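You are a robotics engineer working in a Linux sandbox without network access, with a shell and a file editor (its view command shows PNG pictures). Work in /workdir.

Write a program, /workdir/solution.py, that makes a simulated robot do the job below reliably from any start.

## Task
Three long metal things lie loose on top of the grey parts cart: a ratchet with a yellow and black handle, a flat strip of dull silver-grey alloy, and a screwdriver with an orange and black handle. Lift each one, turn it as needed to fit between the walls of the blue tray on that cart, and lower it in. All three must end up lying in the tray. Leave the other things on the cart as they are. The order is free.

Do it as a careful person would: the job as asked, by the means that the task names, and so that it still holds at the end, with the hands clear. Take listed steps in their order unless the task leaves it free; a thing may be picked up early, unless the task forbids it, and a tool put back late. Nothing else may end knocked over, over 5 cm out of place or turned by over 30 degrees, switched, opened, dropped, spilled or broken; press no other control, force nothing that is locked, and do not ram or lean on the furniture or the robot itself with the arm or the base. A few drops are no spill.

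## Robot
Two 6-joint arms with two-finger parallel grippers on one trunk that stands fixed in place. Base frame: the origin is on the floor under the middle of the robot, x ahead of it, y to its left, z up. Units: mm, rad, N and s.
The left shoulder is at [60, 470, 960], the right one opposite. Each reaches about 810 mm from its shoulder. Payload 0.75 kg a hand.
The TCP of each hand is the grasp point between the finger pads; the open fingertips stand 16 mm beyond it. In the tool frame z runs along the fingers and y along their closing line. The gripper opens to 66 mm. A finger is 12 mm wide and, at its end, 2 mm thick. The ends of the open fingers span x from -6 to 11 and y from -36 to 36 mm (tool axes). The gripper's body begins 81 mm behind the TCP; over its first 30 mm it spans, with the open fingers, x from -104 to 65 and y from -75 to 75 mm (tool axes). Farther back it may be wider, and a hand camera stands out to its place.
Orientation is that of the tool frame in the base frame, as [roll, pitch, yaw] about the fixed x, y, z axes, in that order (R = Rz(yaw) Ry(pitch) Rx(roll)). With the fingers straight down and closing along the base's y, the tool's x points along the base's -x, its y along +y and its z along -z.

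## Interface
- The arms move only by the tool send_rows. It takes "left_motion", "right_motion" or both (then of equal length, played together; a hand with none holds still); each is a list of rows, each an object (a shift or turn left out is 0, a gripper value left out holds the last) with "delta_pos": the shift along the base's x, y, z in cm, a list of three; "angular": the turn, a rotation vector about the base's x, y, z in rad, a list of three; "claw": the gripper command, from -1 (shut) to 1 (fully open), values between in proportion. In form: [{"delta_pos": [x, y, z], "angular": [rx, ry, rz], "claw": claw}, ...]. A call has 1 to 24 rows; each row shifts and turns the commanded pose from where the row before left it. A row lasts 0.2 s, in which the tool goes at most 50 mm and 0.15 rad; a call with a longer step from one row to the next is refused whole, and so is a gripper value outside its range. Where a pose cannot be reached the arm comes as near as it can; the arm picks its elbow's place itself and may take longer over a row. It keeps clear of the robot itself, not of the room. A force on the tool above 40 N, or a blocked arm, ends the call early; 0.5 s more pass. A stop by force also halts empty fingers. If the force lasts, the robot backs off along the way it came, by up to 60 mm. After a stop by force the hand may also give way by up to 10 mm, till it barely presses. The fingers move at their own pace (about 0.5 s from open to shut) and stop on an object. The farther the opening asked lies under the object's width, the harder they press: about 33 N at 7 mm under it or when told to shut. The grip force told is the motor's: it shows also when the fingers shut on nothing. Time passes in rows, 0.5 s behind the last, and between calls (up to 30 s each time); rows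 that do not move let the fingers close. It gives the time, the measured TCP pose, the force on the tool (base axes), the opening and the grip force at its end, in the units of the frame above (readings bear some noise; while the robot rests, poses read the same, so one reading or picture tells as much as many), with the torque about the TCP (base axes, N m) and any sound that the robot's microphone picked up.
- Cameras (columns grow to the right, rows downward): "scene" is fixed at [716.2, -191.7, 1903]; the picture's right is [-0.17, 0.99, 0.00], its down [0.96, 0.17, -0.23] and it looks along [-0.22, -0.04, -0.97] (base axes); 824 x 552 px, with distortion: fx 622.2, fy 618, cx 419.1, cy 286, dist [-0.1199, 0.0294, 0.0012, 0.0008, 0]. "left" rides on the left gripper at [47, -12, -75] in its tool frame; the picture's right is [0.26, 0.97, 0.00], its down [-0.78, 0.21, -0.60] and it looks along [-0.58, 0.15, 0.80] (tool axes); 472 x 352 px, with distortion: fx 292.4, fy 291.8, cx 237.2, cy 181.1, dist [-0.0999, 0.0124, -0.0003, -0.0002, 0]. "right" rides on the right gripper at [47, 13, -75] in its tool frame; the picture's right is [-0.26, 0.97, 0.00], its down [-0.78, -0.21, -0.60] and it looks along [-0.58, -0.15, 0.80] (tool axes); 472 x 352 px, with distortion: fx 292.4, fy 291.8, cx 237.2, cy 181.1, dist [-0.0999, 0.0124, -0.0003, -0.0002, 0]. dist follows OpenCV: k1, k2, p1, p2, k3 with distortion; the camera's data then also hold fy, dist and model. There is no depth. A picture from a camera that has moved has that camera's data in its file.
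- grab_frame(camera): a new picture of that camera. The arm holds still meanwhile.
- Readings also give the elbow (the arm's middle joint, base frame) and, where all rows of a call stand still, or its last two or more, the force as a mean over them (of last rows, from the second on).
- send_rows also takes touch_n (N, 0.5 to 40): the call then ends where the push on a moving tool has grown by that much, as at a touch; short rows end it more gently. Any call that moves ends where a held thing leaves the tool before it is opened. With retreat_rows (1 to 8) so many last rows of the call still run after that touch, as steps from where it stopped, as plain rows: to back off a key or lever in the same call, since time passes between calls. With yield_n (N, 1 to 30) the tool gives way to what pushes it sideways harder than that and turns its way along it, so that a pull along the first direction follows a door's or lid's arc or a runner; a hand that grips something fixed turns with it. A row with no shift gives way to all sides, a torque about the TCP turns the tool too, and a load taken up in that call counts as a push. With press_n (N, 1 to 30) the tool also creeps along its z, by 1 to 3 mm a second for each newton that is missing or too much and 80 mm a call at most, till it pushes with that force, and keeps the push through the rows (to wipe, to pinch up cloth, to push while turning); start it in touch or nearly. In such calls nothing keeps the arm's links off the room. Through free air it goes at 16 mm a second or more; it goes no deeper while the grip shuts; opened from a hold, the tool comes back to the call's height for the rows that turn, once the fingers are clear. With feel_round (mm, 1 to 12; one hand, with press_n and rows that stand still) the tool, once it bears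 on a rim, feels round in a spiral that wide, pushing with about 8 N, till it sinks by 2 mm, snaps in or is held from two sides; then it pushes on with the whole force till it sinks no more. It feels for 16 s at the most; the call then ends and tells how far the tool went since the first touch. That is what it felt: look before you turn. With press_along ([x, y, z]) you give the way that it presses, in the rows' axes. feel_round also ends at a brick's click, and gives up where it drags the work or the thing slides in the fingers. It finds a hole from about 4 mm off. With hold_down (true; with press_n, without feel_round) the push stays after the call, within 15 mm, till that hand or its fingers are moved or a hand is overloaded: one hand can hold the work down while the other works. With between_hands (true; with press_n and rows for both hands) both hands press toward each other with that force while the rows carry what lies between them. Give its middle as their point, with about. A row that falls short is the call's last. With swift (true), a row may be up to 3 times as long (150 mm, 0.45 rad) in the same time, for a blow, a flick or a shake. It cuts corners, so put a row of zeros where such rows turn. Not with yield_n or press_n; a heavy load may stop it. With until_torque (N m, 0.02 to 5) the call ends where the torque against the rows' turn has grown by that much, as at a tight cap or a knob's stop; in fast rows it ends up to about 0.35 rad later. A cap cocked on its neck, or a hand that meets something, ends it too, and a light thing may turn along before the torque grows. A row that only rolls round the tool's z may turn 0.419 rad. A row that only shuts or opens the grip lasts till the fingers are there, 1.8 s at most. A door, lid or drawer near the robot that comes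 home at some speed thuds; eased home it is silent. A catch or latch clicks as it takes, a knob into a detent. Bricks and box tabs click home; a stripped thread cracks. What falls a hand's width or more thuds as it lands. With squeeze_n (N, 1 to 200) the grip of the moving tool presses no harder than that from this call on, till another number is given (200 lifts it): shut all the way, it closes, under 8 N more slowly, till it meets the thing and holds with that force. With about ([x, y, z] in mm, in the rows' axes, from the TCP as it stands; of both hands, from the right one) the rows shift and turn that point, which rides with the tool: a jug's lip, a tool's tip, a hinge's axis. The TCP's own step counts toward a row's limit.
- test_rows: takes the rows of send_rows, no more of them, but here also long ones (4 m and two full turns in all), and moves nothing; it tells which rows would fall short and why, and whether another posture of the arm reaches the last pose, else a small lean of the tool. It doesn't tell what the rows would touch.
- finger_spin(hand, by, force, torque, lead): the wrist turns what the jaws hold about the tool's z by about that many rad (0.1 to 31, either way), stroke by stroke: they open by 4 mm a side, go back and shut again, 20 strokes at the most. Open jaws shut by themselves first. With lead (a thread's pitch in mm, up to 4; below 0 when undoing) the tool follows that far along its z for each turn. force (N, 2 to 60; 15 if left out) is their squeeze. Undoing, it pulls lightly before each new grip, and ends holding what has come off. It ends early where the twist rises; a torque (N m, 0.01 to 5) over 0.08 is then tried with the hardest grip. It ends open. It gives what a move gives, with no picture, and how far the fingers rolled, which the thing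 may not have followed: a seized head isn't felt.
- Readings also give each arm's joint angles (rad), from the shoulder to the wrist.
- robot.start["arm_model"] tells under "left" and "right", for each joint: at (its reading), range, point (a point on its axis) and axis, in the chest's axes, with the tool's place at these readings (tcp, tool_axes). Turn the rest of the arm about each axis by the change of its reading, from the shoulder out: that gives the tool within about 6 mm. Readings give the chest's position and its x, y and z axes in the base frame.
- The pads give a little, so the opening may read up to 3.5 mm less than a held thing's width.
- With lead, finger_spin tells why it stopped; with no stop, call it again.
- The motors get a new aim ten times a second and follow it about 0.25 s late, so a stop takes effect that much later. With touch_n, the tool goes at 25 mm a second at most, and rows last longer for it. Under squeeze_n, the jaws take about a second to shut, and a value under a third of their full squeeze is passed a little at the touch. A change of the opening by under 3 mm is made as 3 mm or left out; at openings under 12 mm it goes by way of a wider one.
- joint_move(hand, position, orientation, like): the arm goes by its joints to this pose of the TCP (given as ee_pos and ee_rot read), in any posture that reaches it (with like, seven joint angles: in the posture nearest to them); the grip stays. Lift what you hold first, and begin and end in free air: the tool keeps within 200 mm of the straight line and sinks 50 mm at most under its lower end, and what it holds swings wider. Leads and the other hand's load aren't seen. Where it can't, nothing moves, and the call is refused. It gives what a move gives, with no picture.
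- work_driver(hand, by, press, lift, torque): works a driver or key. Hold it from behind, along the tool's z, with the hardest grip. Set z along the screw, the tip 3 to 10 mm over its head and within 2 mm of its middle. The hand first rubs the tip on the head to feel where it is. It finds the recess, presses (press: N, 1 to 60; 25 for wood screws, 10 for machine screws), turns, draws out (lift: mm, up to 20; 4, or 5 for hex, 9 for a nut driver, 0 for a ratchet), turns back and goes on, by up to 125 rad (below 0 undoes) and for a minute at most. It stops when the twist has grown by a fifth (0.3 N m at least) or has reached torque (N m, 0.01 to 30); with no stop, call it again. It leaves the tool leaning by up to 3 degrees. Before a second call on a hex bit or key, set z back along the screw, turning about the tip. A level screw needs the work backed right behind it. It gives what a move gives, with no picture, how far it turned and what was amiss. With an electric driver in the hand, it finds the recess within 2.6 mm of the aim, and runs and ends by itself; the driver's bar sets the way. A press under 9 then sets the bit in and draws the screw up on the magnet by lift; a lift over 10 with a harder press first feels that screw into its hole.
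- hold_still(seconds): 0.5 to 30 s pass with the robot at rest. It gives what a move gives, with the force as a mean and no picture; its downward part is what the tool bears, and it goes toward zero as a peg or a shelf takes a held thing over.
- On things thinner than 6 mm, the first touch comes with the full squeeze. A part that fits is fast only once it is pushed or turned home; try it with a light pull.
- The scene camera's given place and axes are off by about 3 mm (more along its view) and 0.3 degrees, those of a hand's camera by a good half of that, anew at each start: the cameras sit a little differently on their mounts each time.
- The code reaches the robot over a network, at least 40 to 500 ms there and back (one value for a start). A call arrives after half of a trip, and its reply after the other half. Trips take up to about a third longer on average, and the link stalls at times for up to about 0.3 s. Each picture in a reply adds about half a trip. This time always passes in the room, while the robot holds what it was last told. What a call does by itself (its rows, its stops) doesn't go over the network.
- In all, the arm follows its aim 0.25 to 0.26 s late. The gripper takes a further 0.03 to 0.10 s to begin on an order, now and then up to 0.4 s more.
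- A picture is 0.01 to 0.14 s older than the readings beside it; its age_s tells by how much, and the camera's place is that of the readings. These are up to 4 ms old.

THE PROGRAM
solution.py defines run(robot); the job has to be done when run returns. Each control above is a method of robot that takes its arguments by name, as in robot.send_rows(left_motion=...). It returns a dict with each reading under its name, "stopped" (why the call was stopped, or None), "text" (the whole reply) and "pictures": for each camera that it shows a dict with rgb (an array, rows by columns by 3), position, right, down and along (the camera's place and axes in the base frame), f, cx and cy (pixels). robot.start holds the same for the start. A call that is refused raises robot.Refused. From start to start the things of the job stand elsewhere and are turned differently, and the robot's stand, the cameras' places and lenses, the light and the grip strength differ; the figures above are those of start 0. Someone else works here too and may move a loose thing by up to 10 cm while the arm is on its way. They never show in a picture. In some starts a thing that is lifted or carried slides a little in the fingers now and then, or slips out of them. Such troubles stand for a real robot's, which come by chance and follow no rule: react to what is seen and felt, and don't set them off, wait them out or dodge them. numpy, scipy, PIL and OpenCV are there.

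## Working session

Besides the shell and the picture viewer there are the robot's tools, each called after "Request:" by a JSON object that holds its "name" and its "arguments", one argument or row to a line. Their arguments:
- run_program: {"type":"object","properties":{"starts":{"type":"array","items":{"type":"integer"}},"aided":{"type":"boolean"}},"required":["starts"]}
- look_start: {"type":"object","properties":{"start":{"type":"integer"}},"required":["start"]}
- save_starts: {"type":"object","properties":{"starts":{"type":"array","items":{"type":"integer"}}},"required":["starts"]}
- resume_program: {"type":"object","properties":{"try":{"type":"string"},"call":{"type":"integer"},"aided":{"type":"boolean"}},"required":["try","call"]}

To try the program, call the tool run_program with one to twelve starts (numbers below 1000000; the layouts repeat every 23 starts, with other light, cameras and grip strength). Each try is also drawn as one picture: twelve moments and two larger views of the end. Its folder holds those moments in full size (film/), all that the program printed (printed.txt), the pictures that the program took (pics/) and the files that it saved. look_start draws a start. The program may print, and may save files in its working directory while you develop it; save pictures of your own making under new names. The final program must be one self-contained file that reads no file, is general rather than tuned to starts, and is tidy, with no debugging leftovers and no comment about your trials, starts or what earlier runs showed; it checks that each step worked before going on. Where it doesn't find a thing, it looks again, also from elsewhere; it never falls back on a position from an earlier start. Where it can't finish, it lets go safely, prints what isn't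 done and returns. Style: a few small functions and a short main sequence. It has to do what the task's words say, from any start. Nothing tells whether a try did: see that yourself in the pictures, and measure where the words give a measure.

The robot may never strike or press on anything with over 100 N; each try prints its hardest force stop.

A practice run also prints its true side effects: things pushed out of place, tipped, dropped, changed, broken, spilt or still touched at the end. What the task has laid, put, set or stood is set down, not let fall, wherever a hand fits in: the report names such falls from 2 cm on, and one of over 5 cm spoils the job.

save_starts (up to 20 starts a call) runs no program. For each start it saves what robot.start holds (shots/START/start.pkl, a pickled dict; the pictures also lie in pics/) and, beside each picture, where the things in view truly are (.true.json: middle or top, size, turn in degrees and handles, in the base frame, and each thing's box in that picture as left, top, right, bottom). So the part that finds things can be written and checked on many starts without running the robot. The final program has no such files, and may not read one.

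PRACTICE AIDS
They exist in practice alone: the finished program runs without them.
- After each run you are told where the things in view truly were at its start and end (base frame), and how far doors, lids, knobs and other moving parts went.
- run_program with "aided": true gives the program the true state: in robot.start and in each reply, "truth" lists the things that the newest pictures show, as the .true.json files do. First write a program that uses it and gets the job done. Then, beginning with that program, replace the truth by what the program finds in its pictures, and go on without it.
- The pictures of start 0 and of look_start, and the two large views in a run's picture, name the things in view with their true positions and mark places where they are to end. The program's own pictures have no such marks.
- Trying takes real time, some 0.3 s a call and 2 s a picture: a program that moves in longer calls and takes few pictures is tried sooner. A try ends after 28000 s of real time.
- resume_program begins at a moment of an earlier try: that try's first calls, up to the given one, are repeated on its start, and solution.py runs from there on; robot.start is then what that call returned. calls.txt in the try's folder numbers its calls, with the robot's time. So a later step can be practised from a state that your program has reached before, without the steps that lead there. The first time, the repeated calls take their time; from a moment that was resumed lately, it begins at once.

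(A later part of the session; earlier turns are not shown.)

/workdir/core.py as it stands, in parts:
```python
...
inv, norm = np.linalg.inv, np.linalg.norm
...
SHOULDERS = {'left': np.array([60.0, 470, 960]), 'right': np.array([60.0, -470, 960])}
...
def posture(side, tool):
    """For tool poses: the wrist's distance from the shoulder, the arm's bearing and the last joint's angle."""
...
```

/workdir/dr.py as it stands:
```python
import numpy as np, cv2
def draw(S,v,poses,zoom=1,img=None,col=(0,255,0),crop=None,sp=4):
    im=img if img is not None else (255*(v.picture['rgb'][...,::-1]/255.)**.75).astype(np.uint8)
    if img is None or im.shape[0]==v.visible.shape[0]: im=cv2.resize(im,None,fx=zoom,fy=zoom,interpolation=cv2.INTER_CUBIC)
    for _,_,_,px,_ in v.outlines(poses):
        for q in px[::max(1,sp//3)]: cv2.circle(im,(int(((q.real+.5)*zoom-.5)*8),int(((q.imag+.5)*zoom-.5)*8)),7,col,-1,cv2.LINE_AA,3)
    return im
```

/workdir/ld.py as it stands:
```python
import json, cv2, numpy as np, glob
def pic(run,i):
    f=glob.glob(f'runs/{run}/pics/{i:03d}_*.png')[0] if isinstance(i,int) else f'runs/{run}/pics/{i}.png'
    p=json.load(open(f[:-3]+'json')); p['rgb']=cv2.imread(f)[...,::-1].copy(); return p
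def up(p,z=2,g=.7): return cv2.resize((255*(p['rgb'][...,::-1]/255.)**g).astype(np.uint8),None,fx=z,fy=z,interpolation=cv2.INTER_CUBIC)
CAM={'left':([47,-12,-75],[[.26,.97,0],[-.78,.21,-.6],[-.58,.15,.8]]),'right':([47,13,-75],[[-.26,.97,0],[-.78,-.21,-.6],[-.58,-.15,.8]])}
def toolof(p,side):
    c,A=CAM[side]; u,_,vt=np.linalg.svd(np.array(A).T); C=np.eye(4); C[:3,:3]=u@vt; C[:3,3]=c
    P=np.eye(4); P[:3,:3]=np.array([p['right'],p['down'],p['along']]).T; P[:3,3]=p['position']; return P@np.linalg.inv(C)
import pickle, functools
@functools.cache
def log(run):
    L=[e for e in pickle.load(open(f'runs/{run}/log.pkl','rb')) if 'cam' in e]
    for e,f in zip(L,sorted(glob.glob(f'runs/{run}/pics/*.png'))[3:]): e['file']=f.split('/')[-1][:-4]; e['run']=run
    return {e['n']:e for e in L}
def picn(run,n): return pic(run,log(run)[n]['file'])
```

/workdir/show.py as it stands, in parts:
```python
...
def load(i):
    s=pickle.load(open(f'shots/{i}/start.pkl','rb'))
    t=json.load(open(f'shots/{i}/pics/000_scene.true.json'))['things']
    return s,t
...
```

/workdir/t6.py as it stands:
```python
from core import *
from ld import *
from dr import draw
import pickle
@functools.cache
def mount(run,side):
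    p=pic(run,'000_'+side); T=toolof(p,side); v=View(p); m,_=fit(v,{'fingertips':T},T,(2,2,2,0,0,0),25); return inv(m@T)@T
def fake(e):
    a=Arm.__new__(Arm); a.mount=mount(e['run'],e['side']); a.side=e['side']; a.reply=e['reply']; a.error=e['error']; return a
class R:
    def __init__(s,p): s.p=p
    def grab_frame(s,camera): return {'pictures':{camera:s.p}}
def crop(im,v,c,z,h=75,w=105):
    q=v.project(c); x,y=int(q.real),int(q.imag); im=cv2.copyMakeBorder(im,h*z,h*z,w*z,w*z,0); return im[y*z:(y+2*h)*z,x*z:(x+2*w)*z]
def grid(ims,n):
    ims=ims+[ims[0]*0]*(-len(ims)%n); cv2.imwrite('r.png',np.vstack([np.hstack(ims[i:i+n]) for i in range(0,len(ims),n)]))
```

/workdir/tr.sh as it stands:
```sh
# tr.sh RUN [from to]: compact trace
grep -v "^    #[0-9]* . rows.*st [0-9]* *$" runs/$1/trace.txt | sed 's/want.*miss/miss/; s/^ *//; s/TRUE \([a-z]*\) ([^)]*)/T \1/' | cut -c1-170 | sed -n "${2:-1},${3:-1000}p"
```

Request:
{"name": "run_program", "arguments": {
  "starts": [11,12,13,15,16,17,18,19,21,22,9,6],
  "aided": true
}}

```text
start 11: the program ran to its end; ended at 288 s after 151 calls; force stops 0; side effects: none; picture: runs/010_start11/film.png
truly, at the start (base frame, mm): ratchet middle [622.0, -78.0, 804.0], turned -138.0 degrees; parts tray middle [516.0, 42.0, 811.0], turned -48.0 degrees; dull alloy trim strip middle [673.0, 128.0, 795.0], turned -48.0 degrees; cross screwdriver middle [412.0, -104.0, 803.0], turned -48.0 degrees; measuring set case middle [454.0, -897.0, 820.0], turned -138.0 degrees
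truly, at the end (base frame, mm): ratchet middle [551.0, -1.0, 808.0], turned -140.0 degrees; parts tray middle [521.0, 48.0, 811.0], turned -48.0 degrees; dull alloy trim strip middle [532.0, 43.0, 799.0], turned 40.0 degrees; cross screwdriver middle [485.0, 92.0, 805.0], turned 51.0 degrees; shampoo bottle middle [697.0, -373.0, 885.0], turned -138.0 degrees
PLAN #3 strip  39.3 l s  60 p -24 at   4  -1 | st 573 tw  -29 r  -0 c  0 | st 551 tw  121 r  24 c  7
PLAN #35 screw  26.8 r s -39 p  19 at  -8  47 | st 529 tw -112 r  -1 c  1 | st 570 tw   -3 r  16 c  6
  pick False 41
PLAN #45 screw  30.9 r s -42 p  19 at  -5  46 | st 461 tw -129 r  21 c -0 | st 568 tw   -3 r  17 c  6
  pick False 61
PLAN #65 screw 101.9 r s -40 p  22 at  -5  44 | st 426 tw   10 r  38 c -3 | st 553 tw -166 r  36 c  2
  pick False 78
PLAN #83 screw  61.3 r s -39 p  19 at  -5  48 | st 431 tw -161 r  35 c -1 | st 568 tw    5 r  25 c  6
PLAN #121 ratch  13.4 r s  34 p -31 at  -4 -54 | st 551 tw    1 r   9 c 20 | st 555 tw  -17 r  14 c  4

start 12: the program ran to its end; ended at 195 s after 104 calls; force stops 0; side effects: none; picture: runs/010_start12/film.png
truly, at the start (base frame, mm): ratchet middle [609.0, -80.0, 804.0], turned -138.0 degrees; parts tray middle [502.0, 39.0, 811.0], turned -48.0 degrees; dull alloy trim strip middle [658.0, 127.0, 795.0], turned -48.0 degrees; cross screwdriver middle [399.0, -109.0, 803.0], turned -48.0 degrees; measuring set case middle [613.0, -869.0, 820.0], turned -138.0 degrees
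truly, at the end (base frame, mm): ratchet middle [536.0, 5.0, 808.0], turned -141.0 degrees; parts tray middle [502.0, 39.0, 811.0], turned -47.0 degrees; dull alloy trim strip middle [502.0, 39.0, 799.0], turned -137.0 degrees; cross screwdriver middle [472.0, 78.0, 807.0], turned 40.0 degrees; shampoo bottle middle [688.0, -374.0, 885.0], turned -138.0 degrees
PLAN #3 strip  27.9 l s  56 p -20 at  -2   3 | st 569 tw  -24 r  -2 c  1 | st 555 tw -124 r -23 c 13
PLAN #38 screw  21.2 r s -41 p  17 at  -3  49 | st 513 tw -112 r  -2 c  2 | st 564 tw   -5 r  13 c  4
PLAN #72 ratch   4.5 r s  31 p -27 at   0 -47 | st 546 tw    3 r  10 c 22 | st 547 tw  -13 r   8 c  6

start 13: the program ran to its end; ended at 270 s after 106 calls; force stops 0; side effects: none; picture: runs/010_start13/film.png
truly, at the start (base frame, mm): ratchet middle [635.0, 92.0, 804.0], turned -94.0 degrees; parts tray middle [476.0, 104.0, 811.0], turned -4.0 degrees; dull alloy trim strip middle [529.0, 275.0, 795.0], turned -4.0 degrees; cross screwdriver middle [502.0, -74.0, 803.0], turned -4.0 degrees
truly, at the end (base frame, mm): ratchet middle [639.0, 92.0, 804.0], turned -96.0 degrees; parts tray middle [476.0, 104.0, 811.0], turned -4.0 degrees; dull alloy trim strip middle [529.0, 275.0, 795.0], turned -4.0 degrees; cross screwdriver middle [502.0, -74.0, 803.0], turned -4.0 degrees
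PLAN #3 ratch  99.9 l s  28 p  21 at  -5 -43 | st 582 tw  112 r  31 c -3 | st 504 tw  118 r  24 c 24
  pick False 23
PLAN #27 ratch  75.6 l s  28 p  22 at   1 -52 | st 580 tw  110 r  30 c -2 | st 496 tw  108 r  27 c 18
  pick False 44
PLAN #48 ratch 103.0 l s  28 p  21 at  -7 -47 | st 582 tw  110 r  31 c -4 | st 507 tw  118 r  24 c 21
  pick False 63
PLAN #67 ratch 122.1 l s  27 p  18 at  -2 -47 | st 582 tw  -69 r  33 c -5 | st 507 tw  -63 r  24 c 20
  pick False 72
PLAN #77 ratch 122.4 l s  27 p  18 at  -2 -47 | st 582 tw  -69 r  33 c -5 | st 507 tw  -63 r  24 c 20
  pick False 82
PLAN #87 ratch 122.3 l s  27 p  18 at  -1 -47 | st 582 tw  -68 r  33 c -5 | st 499 tw  -52 r  28 c 22
  pick False 92
PLAN #97 ratch 122.3 l s  27 p  18 at  -2 -47 | st 582 tw  -69 r  33 c -5 | st 507 tw  -63 r  24 c 20
  pick False 102

start 15: the program ran to its end; ended at 231 s after 126 calls; force stops 0; side effects: none; picture: runs/010_start15/film.png
truly, at the start (base frame, mm): ratchet middle [586.0, -99.0, 804.0], turned -142.0 degrees; parts tray middle [487.0, 27.0, 811.0], turned -52.0 degrees; dull alloy trim strip middle [649.0, 104.0, 795.0], turned -52.0 degrees; cross screwdriver middle [374.0, -113.0, 803.0], turned -52.0 degrees
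truly, at the end (base frame, mm): ratchet middle [517.0, -19.0, 808.0], turned -142.0 degrees; parts tray middle [487.0, 27.0, 811.0], turned -52.0 degrees; dull alloy trim strip middle [496.0, 23.0, 799.0], turned 36.0 degrees; cross screwdriver middle [462.0, 72.0, 807.0], turned 40.0 degrees; shampoo bottle middle [643.0, -398.0, 885.0], turned -142.0 degrees
PLAN #3 strip  32.6 l s  59 p -23 at  -1  -5 | st 569 tw  -31 r   0 c  1 | st 549 tw  117 r  21 c 15
  pick False 17
PLAN #21 strip  31.3 l s  61 p -22 at   3  -5 | st 570 tw  -31 r   3 c  1 | st 553 tw  114 r  19 c 15
PLAN #58 screw  16.1 r s -41 p  15 at  -3  47 | st 503 tw -119 r   1 c  2 | st 567 tw   -9 r  14 c  7
PLAN #92 ratch   7.3 r s  33 p -22 at  -2 -53 | st 542 tw   -9 r  13 c 19 | st 550 tw  -20 r  13 c  5

start 16: the program ran to its end; ended at 154 s after 102 calls; force stops 0; side effects: none; picture: runs/010_start16/film.png
truly, at the start (base frame, mm): ratchet middle [580.0, -1.0, 804.0], turned -129.0 degrees; parts tray middle [455.0, 99.0, 811.0], turned -39.0 degrees; dull alloy trim strip middle [595.0, 211.0, 795.0], turned -39.0 degrees; cross screwdriver middle [377.0, -62.0, 803.0], turned -39.0 degrees; shampoo bottle middle [703.0, -279.0, 885.0], turned -129.0 degrees
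truly, at the end (base frame, mm): ratchet middle [491.0, 72.0, 808.0], turned -129.0 degrees; parts tray middle [455.0, 100.0, 811.0], turned -39.0 degrees; dull alloy trim strip middle [420.0, 129.0, 799.0], turned 52.0 degrees; cross screwdriver middle [452.0, 93.0, 807.0], turned -128.0 degrees
PLAN #3 screw   8.7 l s -41 p   7 at   1  -1 | st 556 tw   23 r  -2 c  3 | st 535 tw  -96 r   2 c 38
PLAN #35 ratch   8.7 r s  33 p -32 at  -4 -48 | st 560 tw    5 r  12 c 16 | st 550 tw  -14 r  11 c  6
PLAN #66 strip   7.0 l s  28 p  -6 at   1  45 | st 546 tw  -14 r  -1 c  3 | st 529 tw  102 r  -7 c  8

start 17: the program ran to its end; ended at 189 s after 103 calls; force stops 0; side effects: none; picture: runs/010_start17/film.png
truly, at the start (base frame, mm): ratchet middle [599.0, -55.0, 804.0], turned -129.0 degrees; parts tray middle [475.0, 46.0, 811.0], turned -39.0 degrees; dull alloy trim strip middle [617.0, 156.0, 795.0], turned -39.0 degrees; cross screwdriver middle [395.0, -115.0, 803.0], turned -39.0 degrees
truly, at the end (base frame, mm): ratchet middle [441.0, 74.0, 808.0], turned -129.0 degrees; parts tray middle [478.0, 45.0, 811.0], turned -39.0 degrees; dull alloy trim strip middle [486.0, 50.0, 799.0], turned -127.0 degrees; cross screwdriver middle [513.0, 11.0, 807.0], turned 49.0 degrees
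PLAN #3 screw  18.0 r s -41 p  16 at  -5 -43 | st 502 tw -106 r  -2 c  1 | st 563 tw   -2 r  -9 c  7
PLAN #36 strip  11.6 l s  43 p -11 at  -0   3 | st 557 tw  -12 r  -2 c  3 | st 543 tw  -99 r -11 c 22
PLAN #70 ratch   5.1 r s  32 p -31 at   1  45 | st 552 tw   22 r   2 c 30 | st 534 tw    4 r  -9 c  7

start 18: the program ran to its end; ended at 169 s after 107 calls; force stops 0; side effects: none; picture: runs/010_start18/film.png
truly, at the start (base frame, mm): ratchet middle [571.0, 41.0, 804.0], turned -139.0 degrees; parts tray middle [467.0, 162.0, 811.0], turned -49.0 degrees; dull alloy trim strip middle [625.0, 246.0, 795.0], turned -49.0 degrees; cross screwdriver middle [360.0, 18.0, 803.0], turned -49.0 degrees; measuring set case middle [514.0, -920.0, 820.0], turned -139.0 degrees
truly, at the end (base frame, mm): ratchet middle [524.0, 95.0, 808.0], turned -143.0 degrees; parts tray middle [490.0, 126.0, 811.0], turned -49.0 degrees; dull alloy trim strip middle [491.0, 127.0, 799.0], turned -138.0 degrees; cross screwdriver middle [457.0, 163.0, 807.0], turned 41.0 degrees; shampoo bottle middle [641.0, -255.0, 885.0], turned -139.0 degrees
PLAN #3 strip   7.1 l s  42 p  -6 at  -0  -0 | st 552 tw  -31 r   0 c  4 | st 531 tw -109 r   2 c 38
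PLAN #40 ratch  36.3 r s  36 p -34 at   1 -39 | st 571 tw   15 r -25 c  4 | st 568 tw  -16 r  -6 c  3
PLAN #73 screw  18.0 l s -40 p  -4 at   1  47 | st 521 tw   10 r   4 c  1 | st 531 tw   80 r   8 c  5

start 19: the program ran to its end; ended at 318 s after 142 calls; force stops 2, the hardest at 40 N; side effects: parts cart was to be left alone; picture: runs/010_start19/film.png
truly, at the start (base frame, mm): ratchet middle [564.0, -19.0, 804.0], turned -140.0 degrees; parts tray middle [462.0, 104.0, 811.0], turned -50.0 degrees; dull alloy trim strip middle [622.0, 186.0, 795.0], turned -50.0 degrees; cross screwdriver middle [353.0, -38.0, 803.0], turned -50.0 degrees; shampoo bottle middle [629.0, -316.0, 885.0], turned -140.0 degrees; grease tin middle [722.0, -225.0, 828.0], turned -140.0 degrees
truly, at the end (base frame, mm): ratchet middle [437.0, 122.0, 808.0], turned -138.0 degrees; parts tray middle [420.0, 140.0, 811.0], turned -51.0 degrees; dull alloy trim strip middle [393.0, 174.0, 799.0], turned -144.0 degrees; cross screwdriver middle [325.0, -6.0, 803.0], turned -54.0 degrees; shampoo bottle middle [601.0, -283.0, 885.0], turned -140.0 degrees
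PLAN #3 strip  10.1 l s  44 p -11 at   0  44 | st 553 tw  -29 r  -1 c  3 | st 538 tw -110 r   6 c  8
PLAN #37 ratch   7.3 r s  34 p -31 at  -3  -4 | st 542 tw   -5 r  -2 c 29 | st 562 tw  -22 r  -7 c  7
  pick False 43
PLAN #47 ratch  65.8 r s  35 p -45 at   9 -37 | st 580 tw    1 r   1 c 13 | st 544 tw  -30 r   2 c  3
PLAN #80 screw 158.2 l s -41 p  13 at   1  41 | st 458 tw -141 r  20 c -7 | st 500 tw  -84 r  23 c  7
  pick False 89
PLAN #94 screw 152.8 l s -41 p   9 at  -2  40 | st 476 tw -145 r  19 c -7 | st 507 tw  -86 r  23 c  6
  pick False 103
PLAN #108 screw 154.4 l s -38 p   9 at   2  40 | st 482 tw -147 r  18 c -6 | st 504 tw  -87 r  21 c  6
  pick False 120
PLAN #125 screw 125.2 l s -39 p  -4 at  -1  37 | st 533 tw   25 r  18 c -5 | st 538 tw   88 r  27 c  7
  pick False 139

start 21: the program ran to its end; ended at 164 s after 104 calls; force stops 0; side effects: none; picture: runs/010_start21/film.png
truly, at the start (base frame, mm): ratchet middle [593.0, -74.0, 804.0], turned -135.0 degrees; parts tray middle [480.0, 40.0, 811.0], turned -45.0 degrees; dull alloy trim strip middle [632.0, 135.0, 795.0], turned -45.0 degrees; cross screwdriver middle [384.0, -113.0, 803.0], turned -45.0 degrees; shampoo bottle middle [685.0, -363.0, 885.0], turned -135.0 degrees; grease tin middle [770.0, -264.0, 828.0], turned -135.0 degrees
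truly, at the end (base frame, mm): ratchet middle [513.0, 6.0, 808.0], turned -135.0 degrees; parts tray middle [480.0, 40.0, 811.0], turned -45.0 degrees; dull alloy trim strip middle [481.0, 41.0, 799.0], turned 44.0 degrees; cross screwdriver middle [447.0, 71.0, 807.0], turned 46.0 degrees; shampoo bottle middle [685.0, -363.0, 885.0], turned -135.0 degrees
PLAN #3 strip  16.8 l s  52 p -16 at   0   1 | st 561 tw  -20 r   0 c  2 | st 553 tw  115 r  16 c 23
PLAN #41 screw  19.2 r s -40 p  16 at  -5  47 | st 496 tw -112 r   0 c  2 | st 563 tw   -5 r  10 c  4
PLAN #72 ratch   3.6 r s  32 p -25 at  -1 -47 | st 545 tw   10 r   5 c 26 | st 541 tw  -12 r  10 c  6

start 22: the program ran to its end; ended at 192 s after 103 calls; force stops 0; side effects: none; picture: runs/010_start22/film.png
truly, at the start (base frame, mm): ratchet middle [585.0, -51.0, 804.0], turned -132.0 degrees; parts tray middle [466.0, 57.0, 811.0], turned -42.0 degrees; dull alloy trim strip middle [614.0, 159.0, 795.0], turned -42.0 degrees; cross screwdriver middle [378.0, -100.0, 803.0], turned -42.0 degrees
truly, at the end (base frame, mm): ratchet middle [502.0, 23.0, 808.0], turned -133.0 degrees; parts tray middle [467.0, 57.0, 811.0], turned -42.0 degrees; dull alloy trim strip middle [436.0, 83.0, 799.0], turned 49.0 degrees; cross screwdriver middle [467.0, 49.0, 807.0], turned -126.0 degrees; shampoo bottle middle [691.0, -336.0, 885.0], turned -132.0 degrees
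PLAN #3 screw  15.2 l s -39 p  17 at  -0   2 | st 561 tw   26 r  -0 c  2 | st 541 tw -108 r  11 c 26
PLAN #35 strip  13.2 l s  48 p  -8 at  -1  42 | st 562 tw  -15 r  -0 c  3 | st 552 tw  106 r  -0 c  6
PLAN #69 ratch   5.9 r s  34 p -26 at  -1 -48 | st 553 tw   12 r   2 c 26 | st 543 tw  -11 r   9 c  5

start 9: the program ran to its end; ended at 192 s after 110 calls; force stops 0; side effects: none; picture: runs/010_start9/film.png
truly, at the start (base frame, mm): ratchet middle [582.0, 28.0, 804.0], turned -132.0 degrees; parts tray middle [464.0, 136.0, 811.0], turned -42.0 degrees; dull alloy trim strip middle [612.0, 238.0, 795.0], turned -42.0 degrees; cross screwdriver middle [376.0, -21.0, 803.0], turned -42.0 degrees; measuring set case middle [600.0, -898.0, 820.0], turned -132.0 degrees
truly, at the end (base frame, mm): ratchet middle [496.0, 101.0, 808.0], turned -134.0 degrees; parts tray middle [465.0, 135.0, 811.0], turned -43.0 degrees; dull alloy trim strip middle [461.0, 138.0, 799.0], turned 46.0 degrees; cross screwdriver middle [432.0, 178.0, 807.0], turned 47.0 degrees
PLAN #3 ratch  14.6 l s  32 p   1 at  -3 -46 | st 573 tw  -92 r  32 c  5 | st 478 tw  -90 r  26 c 24
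PLAN #37 screw   7.7 l s -40 p   1 at   0  45 | st 542 tw   14 r   0 c  3 | st 513 tw   92 r   8 c  7
PLAN #73 strip   6.3 l s  33 p  -7 at  -0  -1 | st 549 tw  -23 r   1 c  4 | st 538 tw   97 r  -2 c  7

start 6: the program ran to its end; ended at 192 s after 119 calls; force stops 0; side effects: none; picture: runs/010_start6/film.png
truly, at the start (base frame, mm): ratchet middle [613.0, 97.0, 804.0], turned -128.0 degrees; parts tray middle [487.0, 196.0, 811.0], turned -38.0 degrees; dull alloy trim strip middle [627.0, 309.0, 795.0], turned -38.0 degrees; cross screwdriver middle [410.0, 34.0, 803.0], turned -38.0 degrees; shampoo bottle middle [738.0, -180.0, 885.0], turned -128.0 degrees
truly, at the end (base frame, mm): ratchet middle [524.0, 170.0, 808.0], turned -128.0 degrees; parts tray middle [488.0, 196.0, 811.0], turned -38.0 degrees; dull alloy trim strip middle [452.0, 222.0, 799.0], turned 52.0 degrees; cross screwdriver middle [490.0, 205.0, 807.0], turned 53.0 degrees
PLAN #3 ratch   7.8 l s  32 p  -0 at  -0 -47 | st 565 tw   88 r  31 c  7 | st 446 tw   85 r  32 c 22
PLAN #34 strip   6.7 l s  33 p  -6 at   0  45 | st 546 tw  -25 r  -0 c  3 | st 489 tw   93 r  -6 c  7
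  pick False 46
PLAN #50 strip  23.1 l s  53 p -23 at  -2  45 | st 565 tw  -29 r   2 c  1 | st 509 tw  106 r -11 c  7
PLAN #83 screw   8.8 l s -40 p   4 at   0  -3 | st 514 tw   15 r  -1 c  3 | st 537 tw   92 r   6 c  5
```

```bash
cd /workdir
sh tr.sh 010_start18 | grep -v "^find" | sed -n 7,62p
```

```text
PLAN #3 strip   7.1 l s  42 p  -6 at  -0  -0 | st 552 tw  -31 r   0 c  4 | st 531 tw -109 r   2 c 38
miss [-0.4 1.1 -13.6 | -0.0 1.6 0.1]
miss [0.4 0.1 -2.7 | 0.1 0.5 -0.1]
locate #7 err [-11.2 -5.8 1.6 | 0.2 -3.4 1.4] {'cart': (0.85, 137), 'tray': (0.74, 65), 'strip': (0.86, 173)}
thing fit [-0.1 -0.6 -0.0 | 0.0 0.0 -0.0] [(0.83, 173)] at [174.6 -40.    7. ]
miss [-1.5 0.6 3.1 | -0.3 -0.1 0.4]
miss [-1.1 -0.4 -0.3 | -0.0 -0.2 -0.4]
T tray uvz [ 0.  0. 23.] yaw -49.0 tilt 0 z 0.0..45.0
locate #10 err [-11.0 -4.0 5.6 | 0.6 -2.8 1.7] {'cart': (0.83, 110), 'tray': (0.43, 62), 'strip': (0.84, 191)}
thing fit [-0.1 -0.2 -0.0 | 0.0 0.0 0.0] [(0.79, 190)] at [174.2 -40.    7. ]
miss [-1.2 -0.9 -0.1 | 0.1 0.1 0.0]
miss [1.6 0.1 -0.2 | 0.1 0.1 0.0]
miss [-0.1 -0.6 -3.5 | 0.1 0.3 -0.2]
locate #14 err [-8.2 -2.6 4.1 | 0.4 -2.5 2.2] {'cart': (0.78, 103), 'tray': (0.21, 65), 'strip': (0.78, 215)}
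thing fit [0.3 0.1 -0.0 | 0.0 0.0 0.1] [(0.79, 217)] at [173.9 -39.6   7. ]
miss [-1.6 0.6 0.3 | 0.2 0.0 0.2]
miss [-0.1 0.7 0.9 | -0.0 -0.3 0.1]
miss [0.7 -2.1 3.9 | -0.2 -0.5 0.0]
T strip uvz [ -0.9 184.9   7. ] yaw -1.0 tilt 0 z 0.0..14.0
slide #19 strip -1.2 guess in tray [174.  -39.9   7. ]
miss [1.0 4.3 -5.7 | 0.4 0.8 0.3]
pick True 20
T strip uvz [ -7.5 188.   79. ] yaw -1.0 tilt 2 z 69.0..88.0
miss [-7.7 4.3 3.8 | 1.0 0.5 -0.3]
T strip uvz [-7.3  2.3 93. ] yaw -92.0 tilt 2 z 83.0..103.0
inhand #25 [2.0 -0.7 -1.3 | -0.0 4.0 -0.2] 0.81
locate #25 err [-2.5 -3.3 3.8 | -2.5 1.1 1.0] {'cart': (0.74, 29), 'tray': (0.83, 99), 'ratch': (0.42, 37)}
scene fit [3.2 2.5 -0.0 | 0.0 -0.0 -0.3] [(0.85, 44)] at [ 1.8  8.1 96.3]
miss [-2.4 0.4 -3.6 | 0.5 0.7 -0.1]
miss [-0.6 1.5 -3.5 | 0.5 0.4 0.2]
miss [1.9 -1.8 3.5 | -0.5 -0.5 -0.1]
T strip uvz [ 1.3  1.5 69. ] yaw -90.0 tilt 6 z 51.0..86.0
inhand #30 [-0.4 0.2 -2.1 | -0.0 6.6 -0.3] 0.90
locate #30 err [-0.2 -1.9 3.7 | -2.4 1.7 1.4] {'cart': (0.88, 49), 'tray': (0.79, 112), 'ratch': (0.27, 35), 'screw': (0.0, 12)}
scene fit [-1.4 2.9 0.0 | -0.0 0.0 -0.5] [(0.89, 43)] at [ 1.5 -0.9 71.8]
miss [-1.1 -0.0 1.6 | -0.3 -0.0 -0.1]
T strip uvz [-3.6  0.5 50. ] yaw -90.0 tilt 6 z 32.0..68.0
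inhand #33 [0.8 -0.6 -0.9 | -0.0 6.6 -0.2] 0.90
locate #33 err [1.9 0.6 2.8 | -2.8 1.6 1.2] {'cart': (0.94, 53), 'tray': (0.82, 132), 'ratch': (0.3, 16), 'screw': (0.0, 18)}
scene fit [-3.9 2.1 0.0 | -0.0 -0.0 -0.2] [(0.86, 43)] at [ 0.2  3.8 52.7]
miss [-1.3 0.4 4.5 | -0.1 -0.4 0.2]
miss [2.4 -0.8 5.4 | -0.7 -0.6 -0.0]
put True 35
miss [-6.1 4.3 -5.5 | 0.4 0.4 -0.1]
miss [0.7 -1.5 17.7 | -1.2 -3.2 0.1]
T strip uvz [ 0.6  2.2 11. ] yaw -90.0 tilt 0 z 4.0..18.0
PLAN #40 ratch  36.3 r s  36 p -34 at   1 -39 | st 571 tw   15 r -25 c  4 | st 568 tw  -16 r  -6 c  3
miss [-1.2 -2.2 -16.4 | -0.5 1.7 -0.6]
miss [1.2 0.9 -0.2 | 0.1 0.3 -0.1]
locate #45 err [-0.5 -3.7 -0.5 | 1.0 -0.5 1.3] {'cart': (0.69, 72), 'tray': (0.66, 148), 'strip': (0.52, 72), 'ratch': (0.58, 52)}
thing fit [1.2 0.7 0.0 | 0.0 0.0 -0.2] [(0.57, 51)] at [   9.6 -118.1   12. ]
miss [-0.2 0.2 -2.1 | -0.0 -0.5 -0.1]
locate #47 err [0.1 -4.8 -0.4 | 0.7 -0.5 0.7] {'cart': (0.67, 56), 'tray': (0.49, 104), 'strip': (0.66, 76), 'ratch': (0.52, 41)}
thing fit [0.1 0.3 0.0 | 0.0 0.0 -0.2] [(0.56, 41)] at [  10.8 -117.8   12. ]
miss [-0.3 -1.6 -0.1 | -0.3 0.3 0.2]
miss [0.2 0.3 -0.6 | 0.1 -0.2 0.2]
```

```bash
cd /workdir && sh tr.sh 010_start19 | grep -v "^find" | sed -n '/PLAN #37/,/PLAN #94/p'
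```

```text
PLAN #37 ratch   7.3 r s  34 p -31 at  -3  -4 | st 542 tw   -5 r  -2 c 29 | st 562 tw  -22 r  -7 c  7
miss [-1.5 -2.1 -15.2 | -1.1 1.6 0.7]
miss [-0.0 0.0 -0.5 | -0.1 -0.0 -0.1]
locate #41 err [3.7 2.8 3.3 | 3.4 1.8 -4.9] {'cart': (0.83, 33), 'tray': (0.86, 71), 'ratch': (0.35, 45)}
thing fit [-0.4 -1.3 0.0 | 0.0 0.0 1.3] [(0.53, 45)] at [   1.7 -161.2   12. ]
miss [0.1 -1.1 -0.2 | 0.4 0.0 0.2]
T ratchet uvz [151.   75.7  16. ] yaw -88.0 tilt 0 z 0.0..33.0
locate #43 err [4.2 1.5 3.4 | 4.0 1.9 -5.5] {'cart': (0.83, 35), 'tray': (0.88, 74), 'ratch': (0.05, 56)}
thing fit [0.3 -1.6 0.0 | 0.0 0.0 0.2] [(0.04, 57)] at [   1.  -160.9   12. ]
pick False 43
miss [1.6 1.8 0.1 | 0.1 0.1 0.0]
miss [-0.0 2.4 15.3 | 0.9 -2.0 -0.5]
PLAN #47 ratch  65.8 r s  35 p -45 at   9 -37 | st 580 tw    1 r   1 c 13 | st 544 tw  -30 r   2 c  3
miss [-2.2 -3.6 -19.2 | -1.5 1.8 0.5]
miss [0.5 0.6 -0.1 | 0.0 -0.1 0.4]
locate #51 err [-0.9 -11.1 7.2 | 4.2 2.2 -4.2] {'cart': (0.49, 35), 'tray': (0.77, 114), 'ratch': (0.57, 38)}
thing fit [-0.4 -0.3 0.0 | 0.0 0.0 -0.0] [(0.54, 38)] at [  78.4 -154.9   12. ]
miss [-0.9 -0.4 -1.0 | -0.0 0.2 -0.2]
locate #53 err [2.2 -8.8 5.4 | 4.5 2.6 -3.7] {'cart': (0.83, 28), 'tray': (0.6, 56), 'ratch': (0.57, 54)}
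thing fit [1.1 -0.2 0.0 | 0.0 0.0 -0.1] [(0.58, 55)] at [  76.9 -155.2   12. ]
miss [0.5 -0.1 -0.9 | 0.2 0.1 0.3]
locate #55 err [2.9 -7.4 5.6 | 4.8 3.1 -4.0] {'cart': (0.88, 30), 'tray': (0.79, 42), 'ratch': (0.53, 60)}
thing fit [0.3 -0.1 0.0 | 0.0 0.0 -0.1] [(0.55, 58)] at [  77.7 -155.2   12. ]
miss [-0.8 -0.7 -0.4 | -0.1 -0.1 -0.4]
miss [1.5 0.6 4.0 | 0.2 -0.2 -0.2]
slide #59 ratchet -0.1 guess in tray [  78.  -155.3   12. ]
#60 r rows 12 z 26.0 slack [0. 0. 0. 0.] F [ 3.5  2.5 -0.5] gap 15.2 st 585  stopped in row 8 (right hand): the force on the tool passed its limit at 40 N (the readings a
miss [-3.9 -5.7 -70.5 | -2.0 2.3 0.1]
pick True 60
T ratchet uvz [151.7  67.2  21. ] yaw -88.0 tilt 2 z 2.0..40.0
#62 r rows 11 z 25.7 slack [0. 0. 0. 0.] F [-23.4 -25.    2.1] gap 15.2 st 577  stopped in row 4 (right hand): the force on the tool passed its limit at 40 N (the reading
miss [106.4 -49.9 -78.0 | 1.3 -0.3 0.8]
T ratchet uvz [138.6  54.7  19. ] yaw -88.0 tilt 1 z 3.0..36.0
inhand #64 [2.4 -0.2 -1.2 | 0.0 3.4 0.3] 0.48
locate #64 err [2.2 -6.7 5.6 | 4.9 3.4 -4.0] {'cart': (0.78, 18), 'tray': (0.83, 46)}
scene fit [3.4 0.0 0.0 | 0.0 -0.0 -1.0] [(0.71, 39)] at [  56.7 -142.3   17.9]
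miss [15.3 -16.5 -23.7 | -2.2 1.0 -1.4]
miss [-1.6 1.2 -4.2 | 0.0 0.4 -0.5]
miss [-2.7 3.4 1.4 | 0.6 0.4 0.1]
T ratchet uvz [25.   6.4 77. ] yaw -89.0 tilt 2 z 59.0..95.0
T tray uvz [ 0. -0. 36.] yaw -50.0 tilt 9 z 0.0..72.0
T strip uvz [-40.7   2.8  18. ] yaw -93.0 tilt 9 z 8.0..28.0
T screwdriver uvz [  50.4 -154.6   15. ] yaw 0.0 tilt 0 z 0.0..31.0
inhand #70 [-3.8 -0.1 2.5 | -0.0 -3.9 0.1] 0.46
locate #70 err [-0.4 -3.8 8.6 | 6.7 3.8 -3.5] {'cart': (0.24, 11), 'tray': (0.43, 100), 'strip': (0.02, 86)}
scene fit [-2.1 -0.8 -0.0 | -0.0 -0.0 -1.0] [(0.65, 47)] at [  8.3 -27.3  80.8]
miss [-6.8 8.3 16.2 | 1.1 -1.5 1.6]
T ratchet uvz [99.1 27.8 73. ] yaw -88.0 tilt 4 z 55.0..91.0
T tray uvz [ 0.  0. 23.] yaw -51.0 tilt 0 z 0.0..45.0
T strip uvz [-42.9   2.6  11. ] yaw -93.0 tilt 0 z 4.0..18.0
inhand #73 [6.0 -0.6 -1.3 | 0.0 2.1 0.5] 0.46
locate #73 err [-0.3 -3.9 7.8 | 6.2 3.9 -3.9] {'cart': (0.35, 12), 'tray': (0.44, 24), 'strip': (0.48, 37)}
scene fit [7.3 -0.9 0.0 | 0.0 -0.0 -0.3] [(0.43, 41)] at [  29.9 -110.8   77.3]
miss [-2.2 -0.6 -0.4 | -0.5 -0.6 0.4]
miss [-0.6 -0.1 -0.7 | -0.1 0.4 -0.3]
miss [1.9 2.2 12.9 | 1.1 -0.7 -0.0]
put True 76
miss [-0.5 0.6 -9.2 | -0.9 0.3 0.2]
miss [0.6 2.8 20.3 | 0.5 -1.2 -0.2]
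T ratchet uvz [23.7 -2.5 20. ] yaw -87.0 tilt 0 z 4.0..37.0
T tray uvz [-0. -0. 23.] yaw -51.0 tilt 0 z 0.0..45.0
T strip uvz [-42.9   2.6  11. ] yaw -93.0 tilt 0 z 4.0..18.0
PLAN #80 screw 158.2 l s -41 p  13 at   1  41 | st 458 tw -141 r  20 c -7 | st 500 tw  -84 r  23 c  7
miss [4.1 0.5 -12.7 | 2.9 0.3 0.2]
miss [-0.2 0.2 1.5 | -0.1 0.0 -0.3]
locate #86 err [3.0 -4.3 5.6 | -5.1 1.5 -1.9] {'cart': (0.61, 121), 'tray': (0.65, 115), 'strip': (0.1, 11), 'ratch': (0.11, 26), 'screw': (0.54, 76)}
thing fit [-0.8 -1.5 0.0 | 0.0 0.0 -1.4] [(0.7, 78)] at [-152.7  -49.6   15. ]
miss [-0.1 0.7 -0.8 | -0.2 0.2 -0.0]
locate #88 err [-0.7 -8.1 5.0 | -4.5 0.0 -2.1] {'cart': (0.54, 140), 'tray': (0.59, 95), 'strip': (0.26, 13), 'ratch': (0.19, 10), 'screw': (0.62, 99)}
thing fit [-0.5 -0.7 0.0 | 0.0 0.0 -1.2] [(0.73, 98)] at [-151.9  -50.    15. ]
miss [-5.0 -4.2 9.3 | -0.6 -0.7 -0.8]
pick False 89
miss [2.1 1.1 -8.3 | 0.5 0.7 0.4]
miss [-1.2 -2.0 9.4 | -2.3 -0.7 -0.3]
T ratchet uvz [30.9  3.3 20. ] yaw -87.0 tilt 0 z 4.0..37.0
T tray uvz [ 0.  0. 23.] yaw -51.0 tilt 0 z 0.0..45.0
T strip uvz [-42.2   2.   11. ] yaw -93.0 tilt 0 z 4.0..18.0
T screwdriver uvz [  53.3 -148.7   15. ] yaw 1.0 tilt 0 z 0.0..31.0
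PLAN #94 screw 152.8 l s -41 p   9 at  -2  40 | st 476 tw -145 r  19 c -7 | st 507 tw  -86 r  23 c  6
```

```bash
cd /workdir && sh tr.sh 010_start11 | grep -v "^find" | sed -n '/PLAN #35/,/PLAN #121/p' | grep -v "^miss.* \(-1[0-9]\|[12][0-9]\)\.[0-9] |xx" | cut -c1-130 | head -75; echo; sh tr.sh 010_start15 | grep -v "^find" | sed -n '/PLAN #3/,/pick False/p' | cut -c1-130
```

```text
PLAN #35 screw  26.8 r s -39 p  19 at  -8  47 | st 529 tw -112 r  -1 c  1 | st 570 tw   -3 r  16 c  6
miss [-1.9 -2.0 -14.4 | -1.6 1.3 -0.1]
miss [0.8 0.8 0.3 | -0.4 0.3 -0.3]
locate #39 err [3.8 3.9 1.1 | -1.6 -1.7 -1.5] {'cart': (0.81, 134), 'tray': (0.82, 59), 'strip': (0.87, 65), 'screw': (0.56, 51)}
thing fit [-0.5 0.7 0.0 | 0.0 0.0 0.5] [(0.59, 50)] at [-176.   -38.9   15. ]
miss [-0.9 -1.1 -0.2 | 0.4 -0.3 -0.3]
T screwdriver uvz [  94.7 -157.9   15. ] yaw 1.0 tilt 0 z 0.0..31.0
locate #41 err [2.0 4.0 1.7 | -1.3 -2.1 -1.1] {'cart': (0.78, 133), 'tray': (0.79, 59), 'strip': (0.86, 69), 'screw': (0.0, 71)}
thing fit [-0.0 -0.0 0.0 | 0.0 0.0 0.1] [(0.0, 71)] at [-176.7  -39.3   15. ]
pick False 41
miss [2.4 3.8 4.3 | 0.4 -0.3 -0.3]
miss [-0.5 0.7 8.1 | 1.4 -1.1 0.3]
PLAN #45 screw  30.9 r s -42 p  19 at  -5  46 | st 461 tw -129 r  21 c -0 | st 568 tw   -3 r  17 c  6
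miss [-0.9 -2.5 -10.9 | -1.4 1.2 -0.2]
miss [0.8 -0.5 -0.0 | -0.3 -0.0 -0.3]
locate #50 err [-0.1 5.3 1.9 | 0.2 -2.2 -0.3] {'cart': (0.78, 127), 'tray': (0.74, 157), 'ratch': (0.42, 32), 'screw': (0.68, 61)}
thing fit [-1.0 -0.2 -0.0 | 0.0 0.0 -0.6] [(0.74, 62)] at [-158.3  -94.7   15. ]
miss [-1.5 0.3 0.7 | 0.2 -0.1 -0.1]
miss [0.2 0.5 -0.8 | 0.3 0.4 -0.1]
locate #53 err [1.0 3.9 2.1 | -0.1 -1.6 -0.2] {'cart': (0.78, 134), 'tray': (0.71, 99), 'ratch': (0.33, 11), 'screw': (0.68, 75)}
thing fit [-0.3 -0.3 -0.0 | 0.0 0.0 -0.5] [(0.71, 75)] at [-158.3  -95.4   15. ]
miss [1.0 0.4 1.6 | -0.2 -0.3 0.5]
locate #55 err [0.9 4.1 2.0 | -0.2 -1.3 -0.1] {'cart': (0.76, 116), 'tray': (0.64, 67), 'screw': (0.65, 91)}
thing fit [-0.1 -0.3 -0.0 | 0.0 0.0 -0.4] [(0.68, 90)] at [-158.3  -95.6   15. ]
miss [-1.7 -2.3 -1.3 | -0.4 0.1 -0.1]
miss [-0.0 -0.4 -0.8 | 0.1 0.1 -0.2]
miss [0.4 1.1 2.5 | 0.0 -0.1 -0.1]
T screwdriver uvz [  94.6 -156.5   16. ] yaw -1.0 tilt 1 z -1.0..32.0
slide #60 screwdriver -0.7 guess in tray [-158.   -95.7   15. ]
#61 r rows 21 z 57.4 slack [0. 0. 0. 0.] F [-5.9 -7.2 -0.9] gap 0.0 st 465  stopped in row 10 (right hand): the held thing left th
miss [1.2 1.6 -46.0 | 0.4 0.2 -0.2]
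pick False 61
miss [2.6 3.0 -2.2 | -0.3 -0.0 0.0]
miss [-0.6 1.3 11.0 | 1.7 0.5 -0.3]
T screwdriver uvz [  92.6 -145.3   16. ] yaw 2.0 tilt 43 z -10.0..41.0
PLAN #65 screw 101.9 r s -40 p  22 at  -5  44 | st 426 tw   10 r  38 c -3 | st 553 tw -166 r  36 c  2
miss [-0.6 -2.9 -10.8 | -2.8 1.7 -0.5]
miss [0.6 0.2 -0.9 | -0.3 0.0 0.2]
locate #70 err [-3.5 8.8 2.2 | 1.6 -1.6 0.8] {'cart': (0.82, 153), 'tray': (0.74, 325), 'strip': (0.31, 43), 'ratch': (0.51, 33), 
thing fit [-1.3 4.2 0.0 | 0.0 0.0 0.8] [(0.42, 56)] at [-143.   -93.5   15. ]
miss [-0.5 -0.4 -0.2 | 0.2 -0.2 -0.2]
locate #72 err [-2.6 8.8 1.9 | 1.6 -1.5 0.9] {'cart': (0.63, 127), 'tray': (0.66, 337), 'strip': (0.1, 33), 'ratch': (0.36, 45), '
thing fit [-1.5 0.2 0.0 | 0.0 0.0 -2.0] [(0.53, 83)] at [-146.9  -93.2   15. ]
miss [0.3 0.2 0.8 | -0.1 0.0 0.4]
locate #74 err [-2.9 9.6 1.9 | 1.2 -1.9 0.7] {'cart': (0.68, 91), 'tray': (0.63, 259), 'strip': (0.13, 36), 'ratch': (0.38, 52), '
thing fit [-2.0 0.0 0.0 | 0.0 0.0 -1.8] [(0.53, 105)] at [-147.1  -92.6   15. ]
miss [-1.1 1.5 1.5 | 0.3 -0.0 0.1]
miss [0.1 1.4 0.5 | 0.2 0.0 -0.2]
miss [0.8 0.8 2.8 | 0.4 -0.3 -0.1]
pick False 78
miss [0.5 -1.0 -2.0 | 0.1 0.2 -0.6]
miss [2.0 3.1 9.4 | 3.2 -1.5 0.5]
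T tray uvz [ 0.  0. 23.] yaw -48.0 tilt 0 z 0.0..45.0
T strip uvz [ 9.6  6.2 11. ] yaw 88.0 tilt 0 z 4.0..18.0
PLAN #83 screw  61.3 r s -39 p  19 at  -5  48 | st 431 tw -161 r  35 c -1 | st 568 tw    5 r  25 c  6
miss [-1.5 -3.2 -10.6 | -1.8 -0.9 1.0]
miss [0.3 0.7 -0.1 | 0.0 -0.1 -0.2]
locate #88 err [-3.6 8.5 1.9 | 1.2 -1.6 0.4] {'cart': (0.76, 165), 'tray': (0.84, 132), 'ratch': (0.44, 49), 'screw': (0.61, 65)}
thing fit [0.0 0.1 0.0 | 0.0 0.0 -1.5] [(0.53, 66)] at [-152.3  -91.9   15. ]
miss [-0.7 -0.6 -0.9 | -0.2 0.2 -0.1]
locate #90 err [-4.0 8.5 2.0 | 1.2 -1.7 0.5] {'cart': (0.74, 126), 'tray': (0.83, 72), 'ratch': (0.24, 56), 'screw': (0.53, 64)}
thing fit [0.2 -0.0 0.0 | 0.0 0.0 -0.6] [(0.5, 64)] at [-152.5  -92.1   15. ]
miss [0.1 0.1 -0.5 | -0.3 0.1 -0.1]
locate #92 err [-4.2 8.9 2.3 | 1.1 -1.5 0.5] {'cart': (0.68, 88), 'tray': (0.77, 51), 'ratch': (0.16, 52), 'screw': (0.54, 80)}
thing fit [-0.2 -1.3 0.0 | 0.0 0.0 -1.3] [(0.58, 79)] at [-153.8  -91.6   15. ]
miss [-0.6 -0.9 -0.9 | 0.4 -0.1 -0.1]
miss [-0.5 0.1 2.5 | 0.1 -0.2 0.3]
T tray uvz [ 0.  0. 23.] yaw -47.0 tilt 0 z 0.0..45.0
T screwdriver uvz [  90.2 -151.1   16. ] yaw -1.0 tilt 45 z -10.0..41.0
slide #96 screwdriver -1.1 guess in tray [-152.5  -91.9   15. ]
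miss [-1.5 1.2 -3.6 | -0.2 0.2 -0.1]
pick True 98
T screwdriver uvz [  90.2 -152.5   91. ] yaw -2.0 tilt 46 z 66.0..117.0
miss [1.7 -1.1 -6.7 | -0.3 2.9 -0.2]
T screwdriver uvz [-41.5  -7.8  81. ] yaw 89.0 tilt 56 z 50.0..113.0

PLAN #3 strip  32.6 l s  59 p -23 at  -1  -5 | st 569 tw  -31 r   0 c  1 | st 549 tw  117 r  21 c 15
miss [-2.2 3.0 -19.9 | 0.9 2.1 -0.5]
miss [1.5 -1.0 0.8 | -0.2 0.2 -0.1]
locate #7 err [2.5 1.3 -1.1 | 1.4 -1.4 -0.3] {'cart': (0.88, 128), 'tray': (0.75, 62), 'strip': (0.79, 145)}
thing fit [0.1 -0.7 0.0 | 0.0 0.0 -0.1] [(0.78, 144)] at [175.6 -40.1   7. ]
miss [0.5 -0.3 -0.6 | 0.0 -0.1 -0.1]
locate #9 err [2.7 1.7 -1.2 | 1.6 -1.5 -0.4] {'cart': (0.83, 124), 'tray': (0.68, 62), 'strip': (0.79, 161)}
thing fit [0.0 -0.3 0.0 | 0.0 0.0 -0.0] [(0.76, 161)] at [175.2 -40.2   7. ]
miss [-2.4 1.2 -1.1 | 0.1 -0.2 0.2]
miss [0.9 0.4 0.4 | 0.1 0.1 0.0]
locate #12 err [2.9 2.0 -1.0 | 1.6 -1.6 -0.3] {'cart': (0.83, 130), 'tray': (0.69, 63), 'strip': (0.76, 177)}
thing fit [-0.0 -0.2 0.0 | 0.0 0.0 0.2] [(0.76, 177)] at [175.1 -40.2   7. ]
miss [0.2 0.2 0.4 | -0.0 0.1 -0.2]
miss [-0.8 -0.0 -0.2 | -0.1 -0.1 0.2]
slide #16 strip 0.1 guess in tray [174.9 -40.2   7. ]
#17 l rows 14 z 75.6 slack [0. 0. 0. 0.] F [-21.   10.5  -2.8] gap 0.0 st 578  stopped in row 11 (left hand): the held thing left 
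miss [0.4 0.8 -25.0 | 0.5 0.5 0.1]
pick False 17
```

```bash
cd /workdir && sed -n '/PLAN #27/,/pick False/p' runs/010_start13/trace.txt | sed 's/want.*miss/miss/; s/^ *//; s/slack \[[^]]*\]//' | cut -c1-130 | tail -24; export OMP_NUM_THREADS=1; grep -h "locate\|slide" runs/010_start13/trace.txt | cut -c1-120 | sed -n '1,4p;9,13p'
```

```text
#33 l rows 14 z 65.5  F [-21.8  13.6   0.7] gap 28.0 st 552  
miss [-1.9 0.0 -0.4 | -0.1 0.2 -0.1]
#34 l rows 1 z 65.9  F [-5.4  2.8  4. ] gap 28.0 st 552  
miss [0.5 0.7 -0.0 | -0.1 -0.2 -0.1]
locate #35 err [9.7 6.6 1.8 | -2.8 -3.0 6.4] {'tray': (0.89, 112), 'ratch': (0.55, 99)}
thing fit [-0.0 -0.3 0.0 | 0.0 0.0 -0.2] [(0.56, 99)] at [   3.  -158.8   12. ]
#36 l rows 9 z 45.2  F [-24.8  17.2   0.6] gap 28.0 st 572  
miss [-1.9 -0.9 -0.7 | 0.0 -0.1 -0.3]
#37 l rows 1 z 45.0  F [-11.6   7.6   2.8] gap 28.0 st 574  
miss [1.8 1.1 -0.9 | 0.2 0.2 0.1]
#38 l rows 1 z 42.5  F [ 29.  -18.8  -5.2] gap 28.0 st 572  
miss [-0.6 0.3 -3.4 | -0.2 -0.0 -0.1]
locate #39 err [10.1 8.9 3.7 | -4.2 -2.3 5.0] {'tray': (0.77, 119), 'ratch': (0.41, 87)}
thing fit [0.3 -0.3 0.0 | 0.0 0.0 -0.3] [(0.42, 88)] at [   2.7 -158.7   12. ]
#40 l rows 7 z 35.1  F [-26.8  19.7   2.3] gap 28.0 st 584  
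miss [-1.4 -0.9 3.6 | 0.2 0.2 0.2]
#41 l rows 2 z 29.7  F [-2.3  1.   3.3] gap 28.0 st 582  
miss [0.3 1.8 -1.8 | 0.2 -0.2 0.3]
#42 l rows 1 z 32.0  F [-8.9  6.8  2.8] gap 28.0 st 584  
miss [0.2 -1.7 0.5 | -0.3 0.0 -0.5]
#43 l rows 2 z 21.0  F [0.3 0.9 3.5] gap 28.0 st 583  
miss [-6.0 4.6 -0.9 | 0.2 0.2 -0.0]
#44 l rows 2 z 22.5  F [12.8 -7.9  6.4] gap 0.0 st 583  
pick False 44
   locate #8 err [7.9 7.7 3.1 | -4.3 -0.7 6.6] {'tray': (0.89, 137), 'strip': (0.61, 21), 'ratch': (0.58, 86)}
   locate #12 err [8.4 7.9 3.4 | -5.4 -2.4 6.4] {'tray': (0.88, 113), 'ratch': (0.55, 89)}
   locate #16 err [9.0 7.8 6.3 | -6.6 -2.2 5.4] {'tray': (0.65, 111), 'ratch': (0.49, 90)}
   slide #22 ratchet -0.8 guess in tray [   2.1 -162.8   12. ]
   locate #56 err [9.5 8.0 1.3 | -3.7 -2.7 6.7] {'tray': (0.88, 114), 'ratch': (0.56, 96)}
   locate #58 err [9.0 9.0 3.3 | -5.0 -1.9 5.1] {'tray': (0.73, 113), 'ratch': (0.41, 88)}
   locate #72 err [10.3 0.5 10.7 | -5.6 1.6 0.8] {'cart': (0.29, 82), 'tray': (0.71, 66), 'ratch': (0.13, 18)}
   locate #82 err [10.4 -0.5 10.7 | -5.6 1.4 0.7] {'cart': (0.28, 84), 'tray': (0.74, 66), 'ratch': (0.06, 17)}
   locate #92 err [9.8 0.3 10.2 | -5.6 1.6 0.9] {'cart': (0.32, 81), 'tray': (0.72, 65), 'ratch': (0.16, 21)}
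```

```bash
cd /workdir && export OMP_NUM_THREADS=1 && cat > ph.py <<'E'
from t6 import *
import sys
B=[550,560,565,570,575,580,590]
for d in sorted(glob.glob(f'runs/{sys.argv[1]}*')):
    L=[e for e in pickle.load(open(d+'/log.pkl','rb')) if 'F' in e]; o=f'{d[5:]:12s}'
    for side in SHOULDERS:
        A=np.array([(posture(side,e['reading'])[0],norm(e['F'])) for e in L if e['side']==side])
        o+=' | '+' '.join(f'{A[(A[:,0]>a)&(A[:,0]<=b),1].max(initial=0):2.0f}' for a,b in zip(B,B[1:]))
    print(o)
E
python ph.py 010; grep -h "held thing" runs/010_start15/trace.txt | cut -c90-400;  grep -h "force on the tool" runs/010_start19/trace.txt | head -1 | cut -c80-500; grep -B1 "pick False 78" runs/010_start11/trace.txt; grep TRUE runs/010_start6/trace.txt | grep strip | head -3
```

```text
010_start11  | 31 29 30 30 28 10 | 30 12 17 32  0 36
010_start12  | 28 28 31 34  0 11 | 27 26  0 21 29 29
010_start13  | 28 27  0 35 33 37 |  0  0  0  0  0  0
010_start15  | 28 32 32 12 24 10 | 30 30  0  0 35  0
010_start16  | 27 27 10  0  0  0 | 32  0 13  0  0  0
010_start17  | 28 28 26 10  0  0 | 23 12 28 27 27  0
010_start18  |  0 31 33 34 36 34 | 28  0 29 34 35 24
010_start19  | 29 29 25  0 11 30 | 34 32  0 33 34 35
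010_start21  | 28 27 28 27 30  8 | 29  0  8 31 30  0
010_start22  | 27 26 31 30 31 10 | 26 29 11  0  0  0
010_start6   | 30 12 11  0  0  0 |  0  0  0  0  0  0
010_start9   | 29 24 23 29  0 11 |  0  0  0  0  0  0
d in row 11 (left hand): the held thing left the tool; the commanded pose is now the measured one
  stopped in row 8 (right hand): the force on the tool passed its limit at 40 N (the readings are from after the stop); the commanded pose is now the measured one
    #78 r rows 2 z 27.3 slack [-3. 22. -9. -4.] F [-7.6 -8.2  7.1] gap 26.7 st 432  
  pick False 78
      TRUE strip (627.0, 309.0, 795.0) uvz [ 40.8 175.2   7. ] yaw 0.0 tilt 0 z 0.0..14.0
      TRUE strip (704.0, 247.0, 795.0) uvz [138.8 173.2   7. ] yaw 0.0 tilt 0 z 0.0..14.0
      TRUE strip (703.0, 248.0, 865.0) uvz [137.4 173.3  77. ] yaw 0.0 tilt 1 z 68.0..86.0
```

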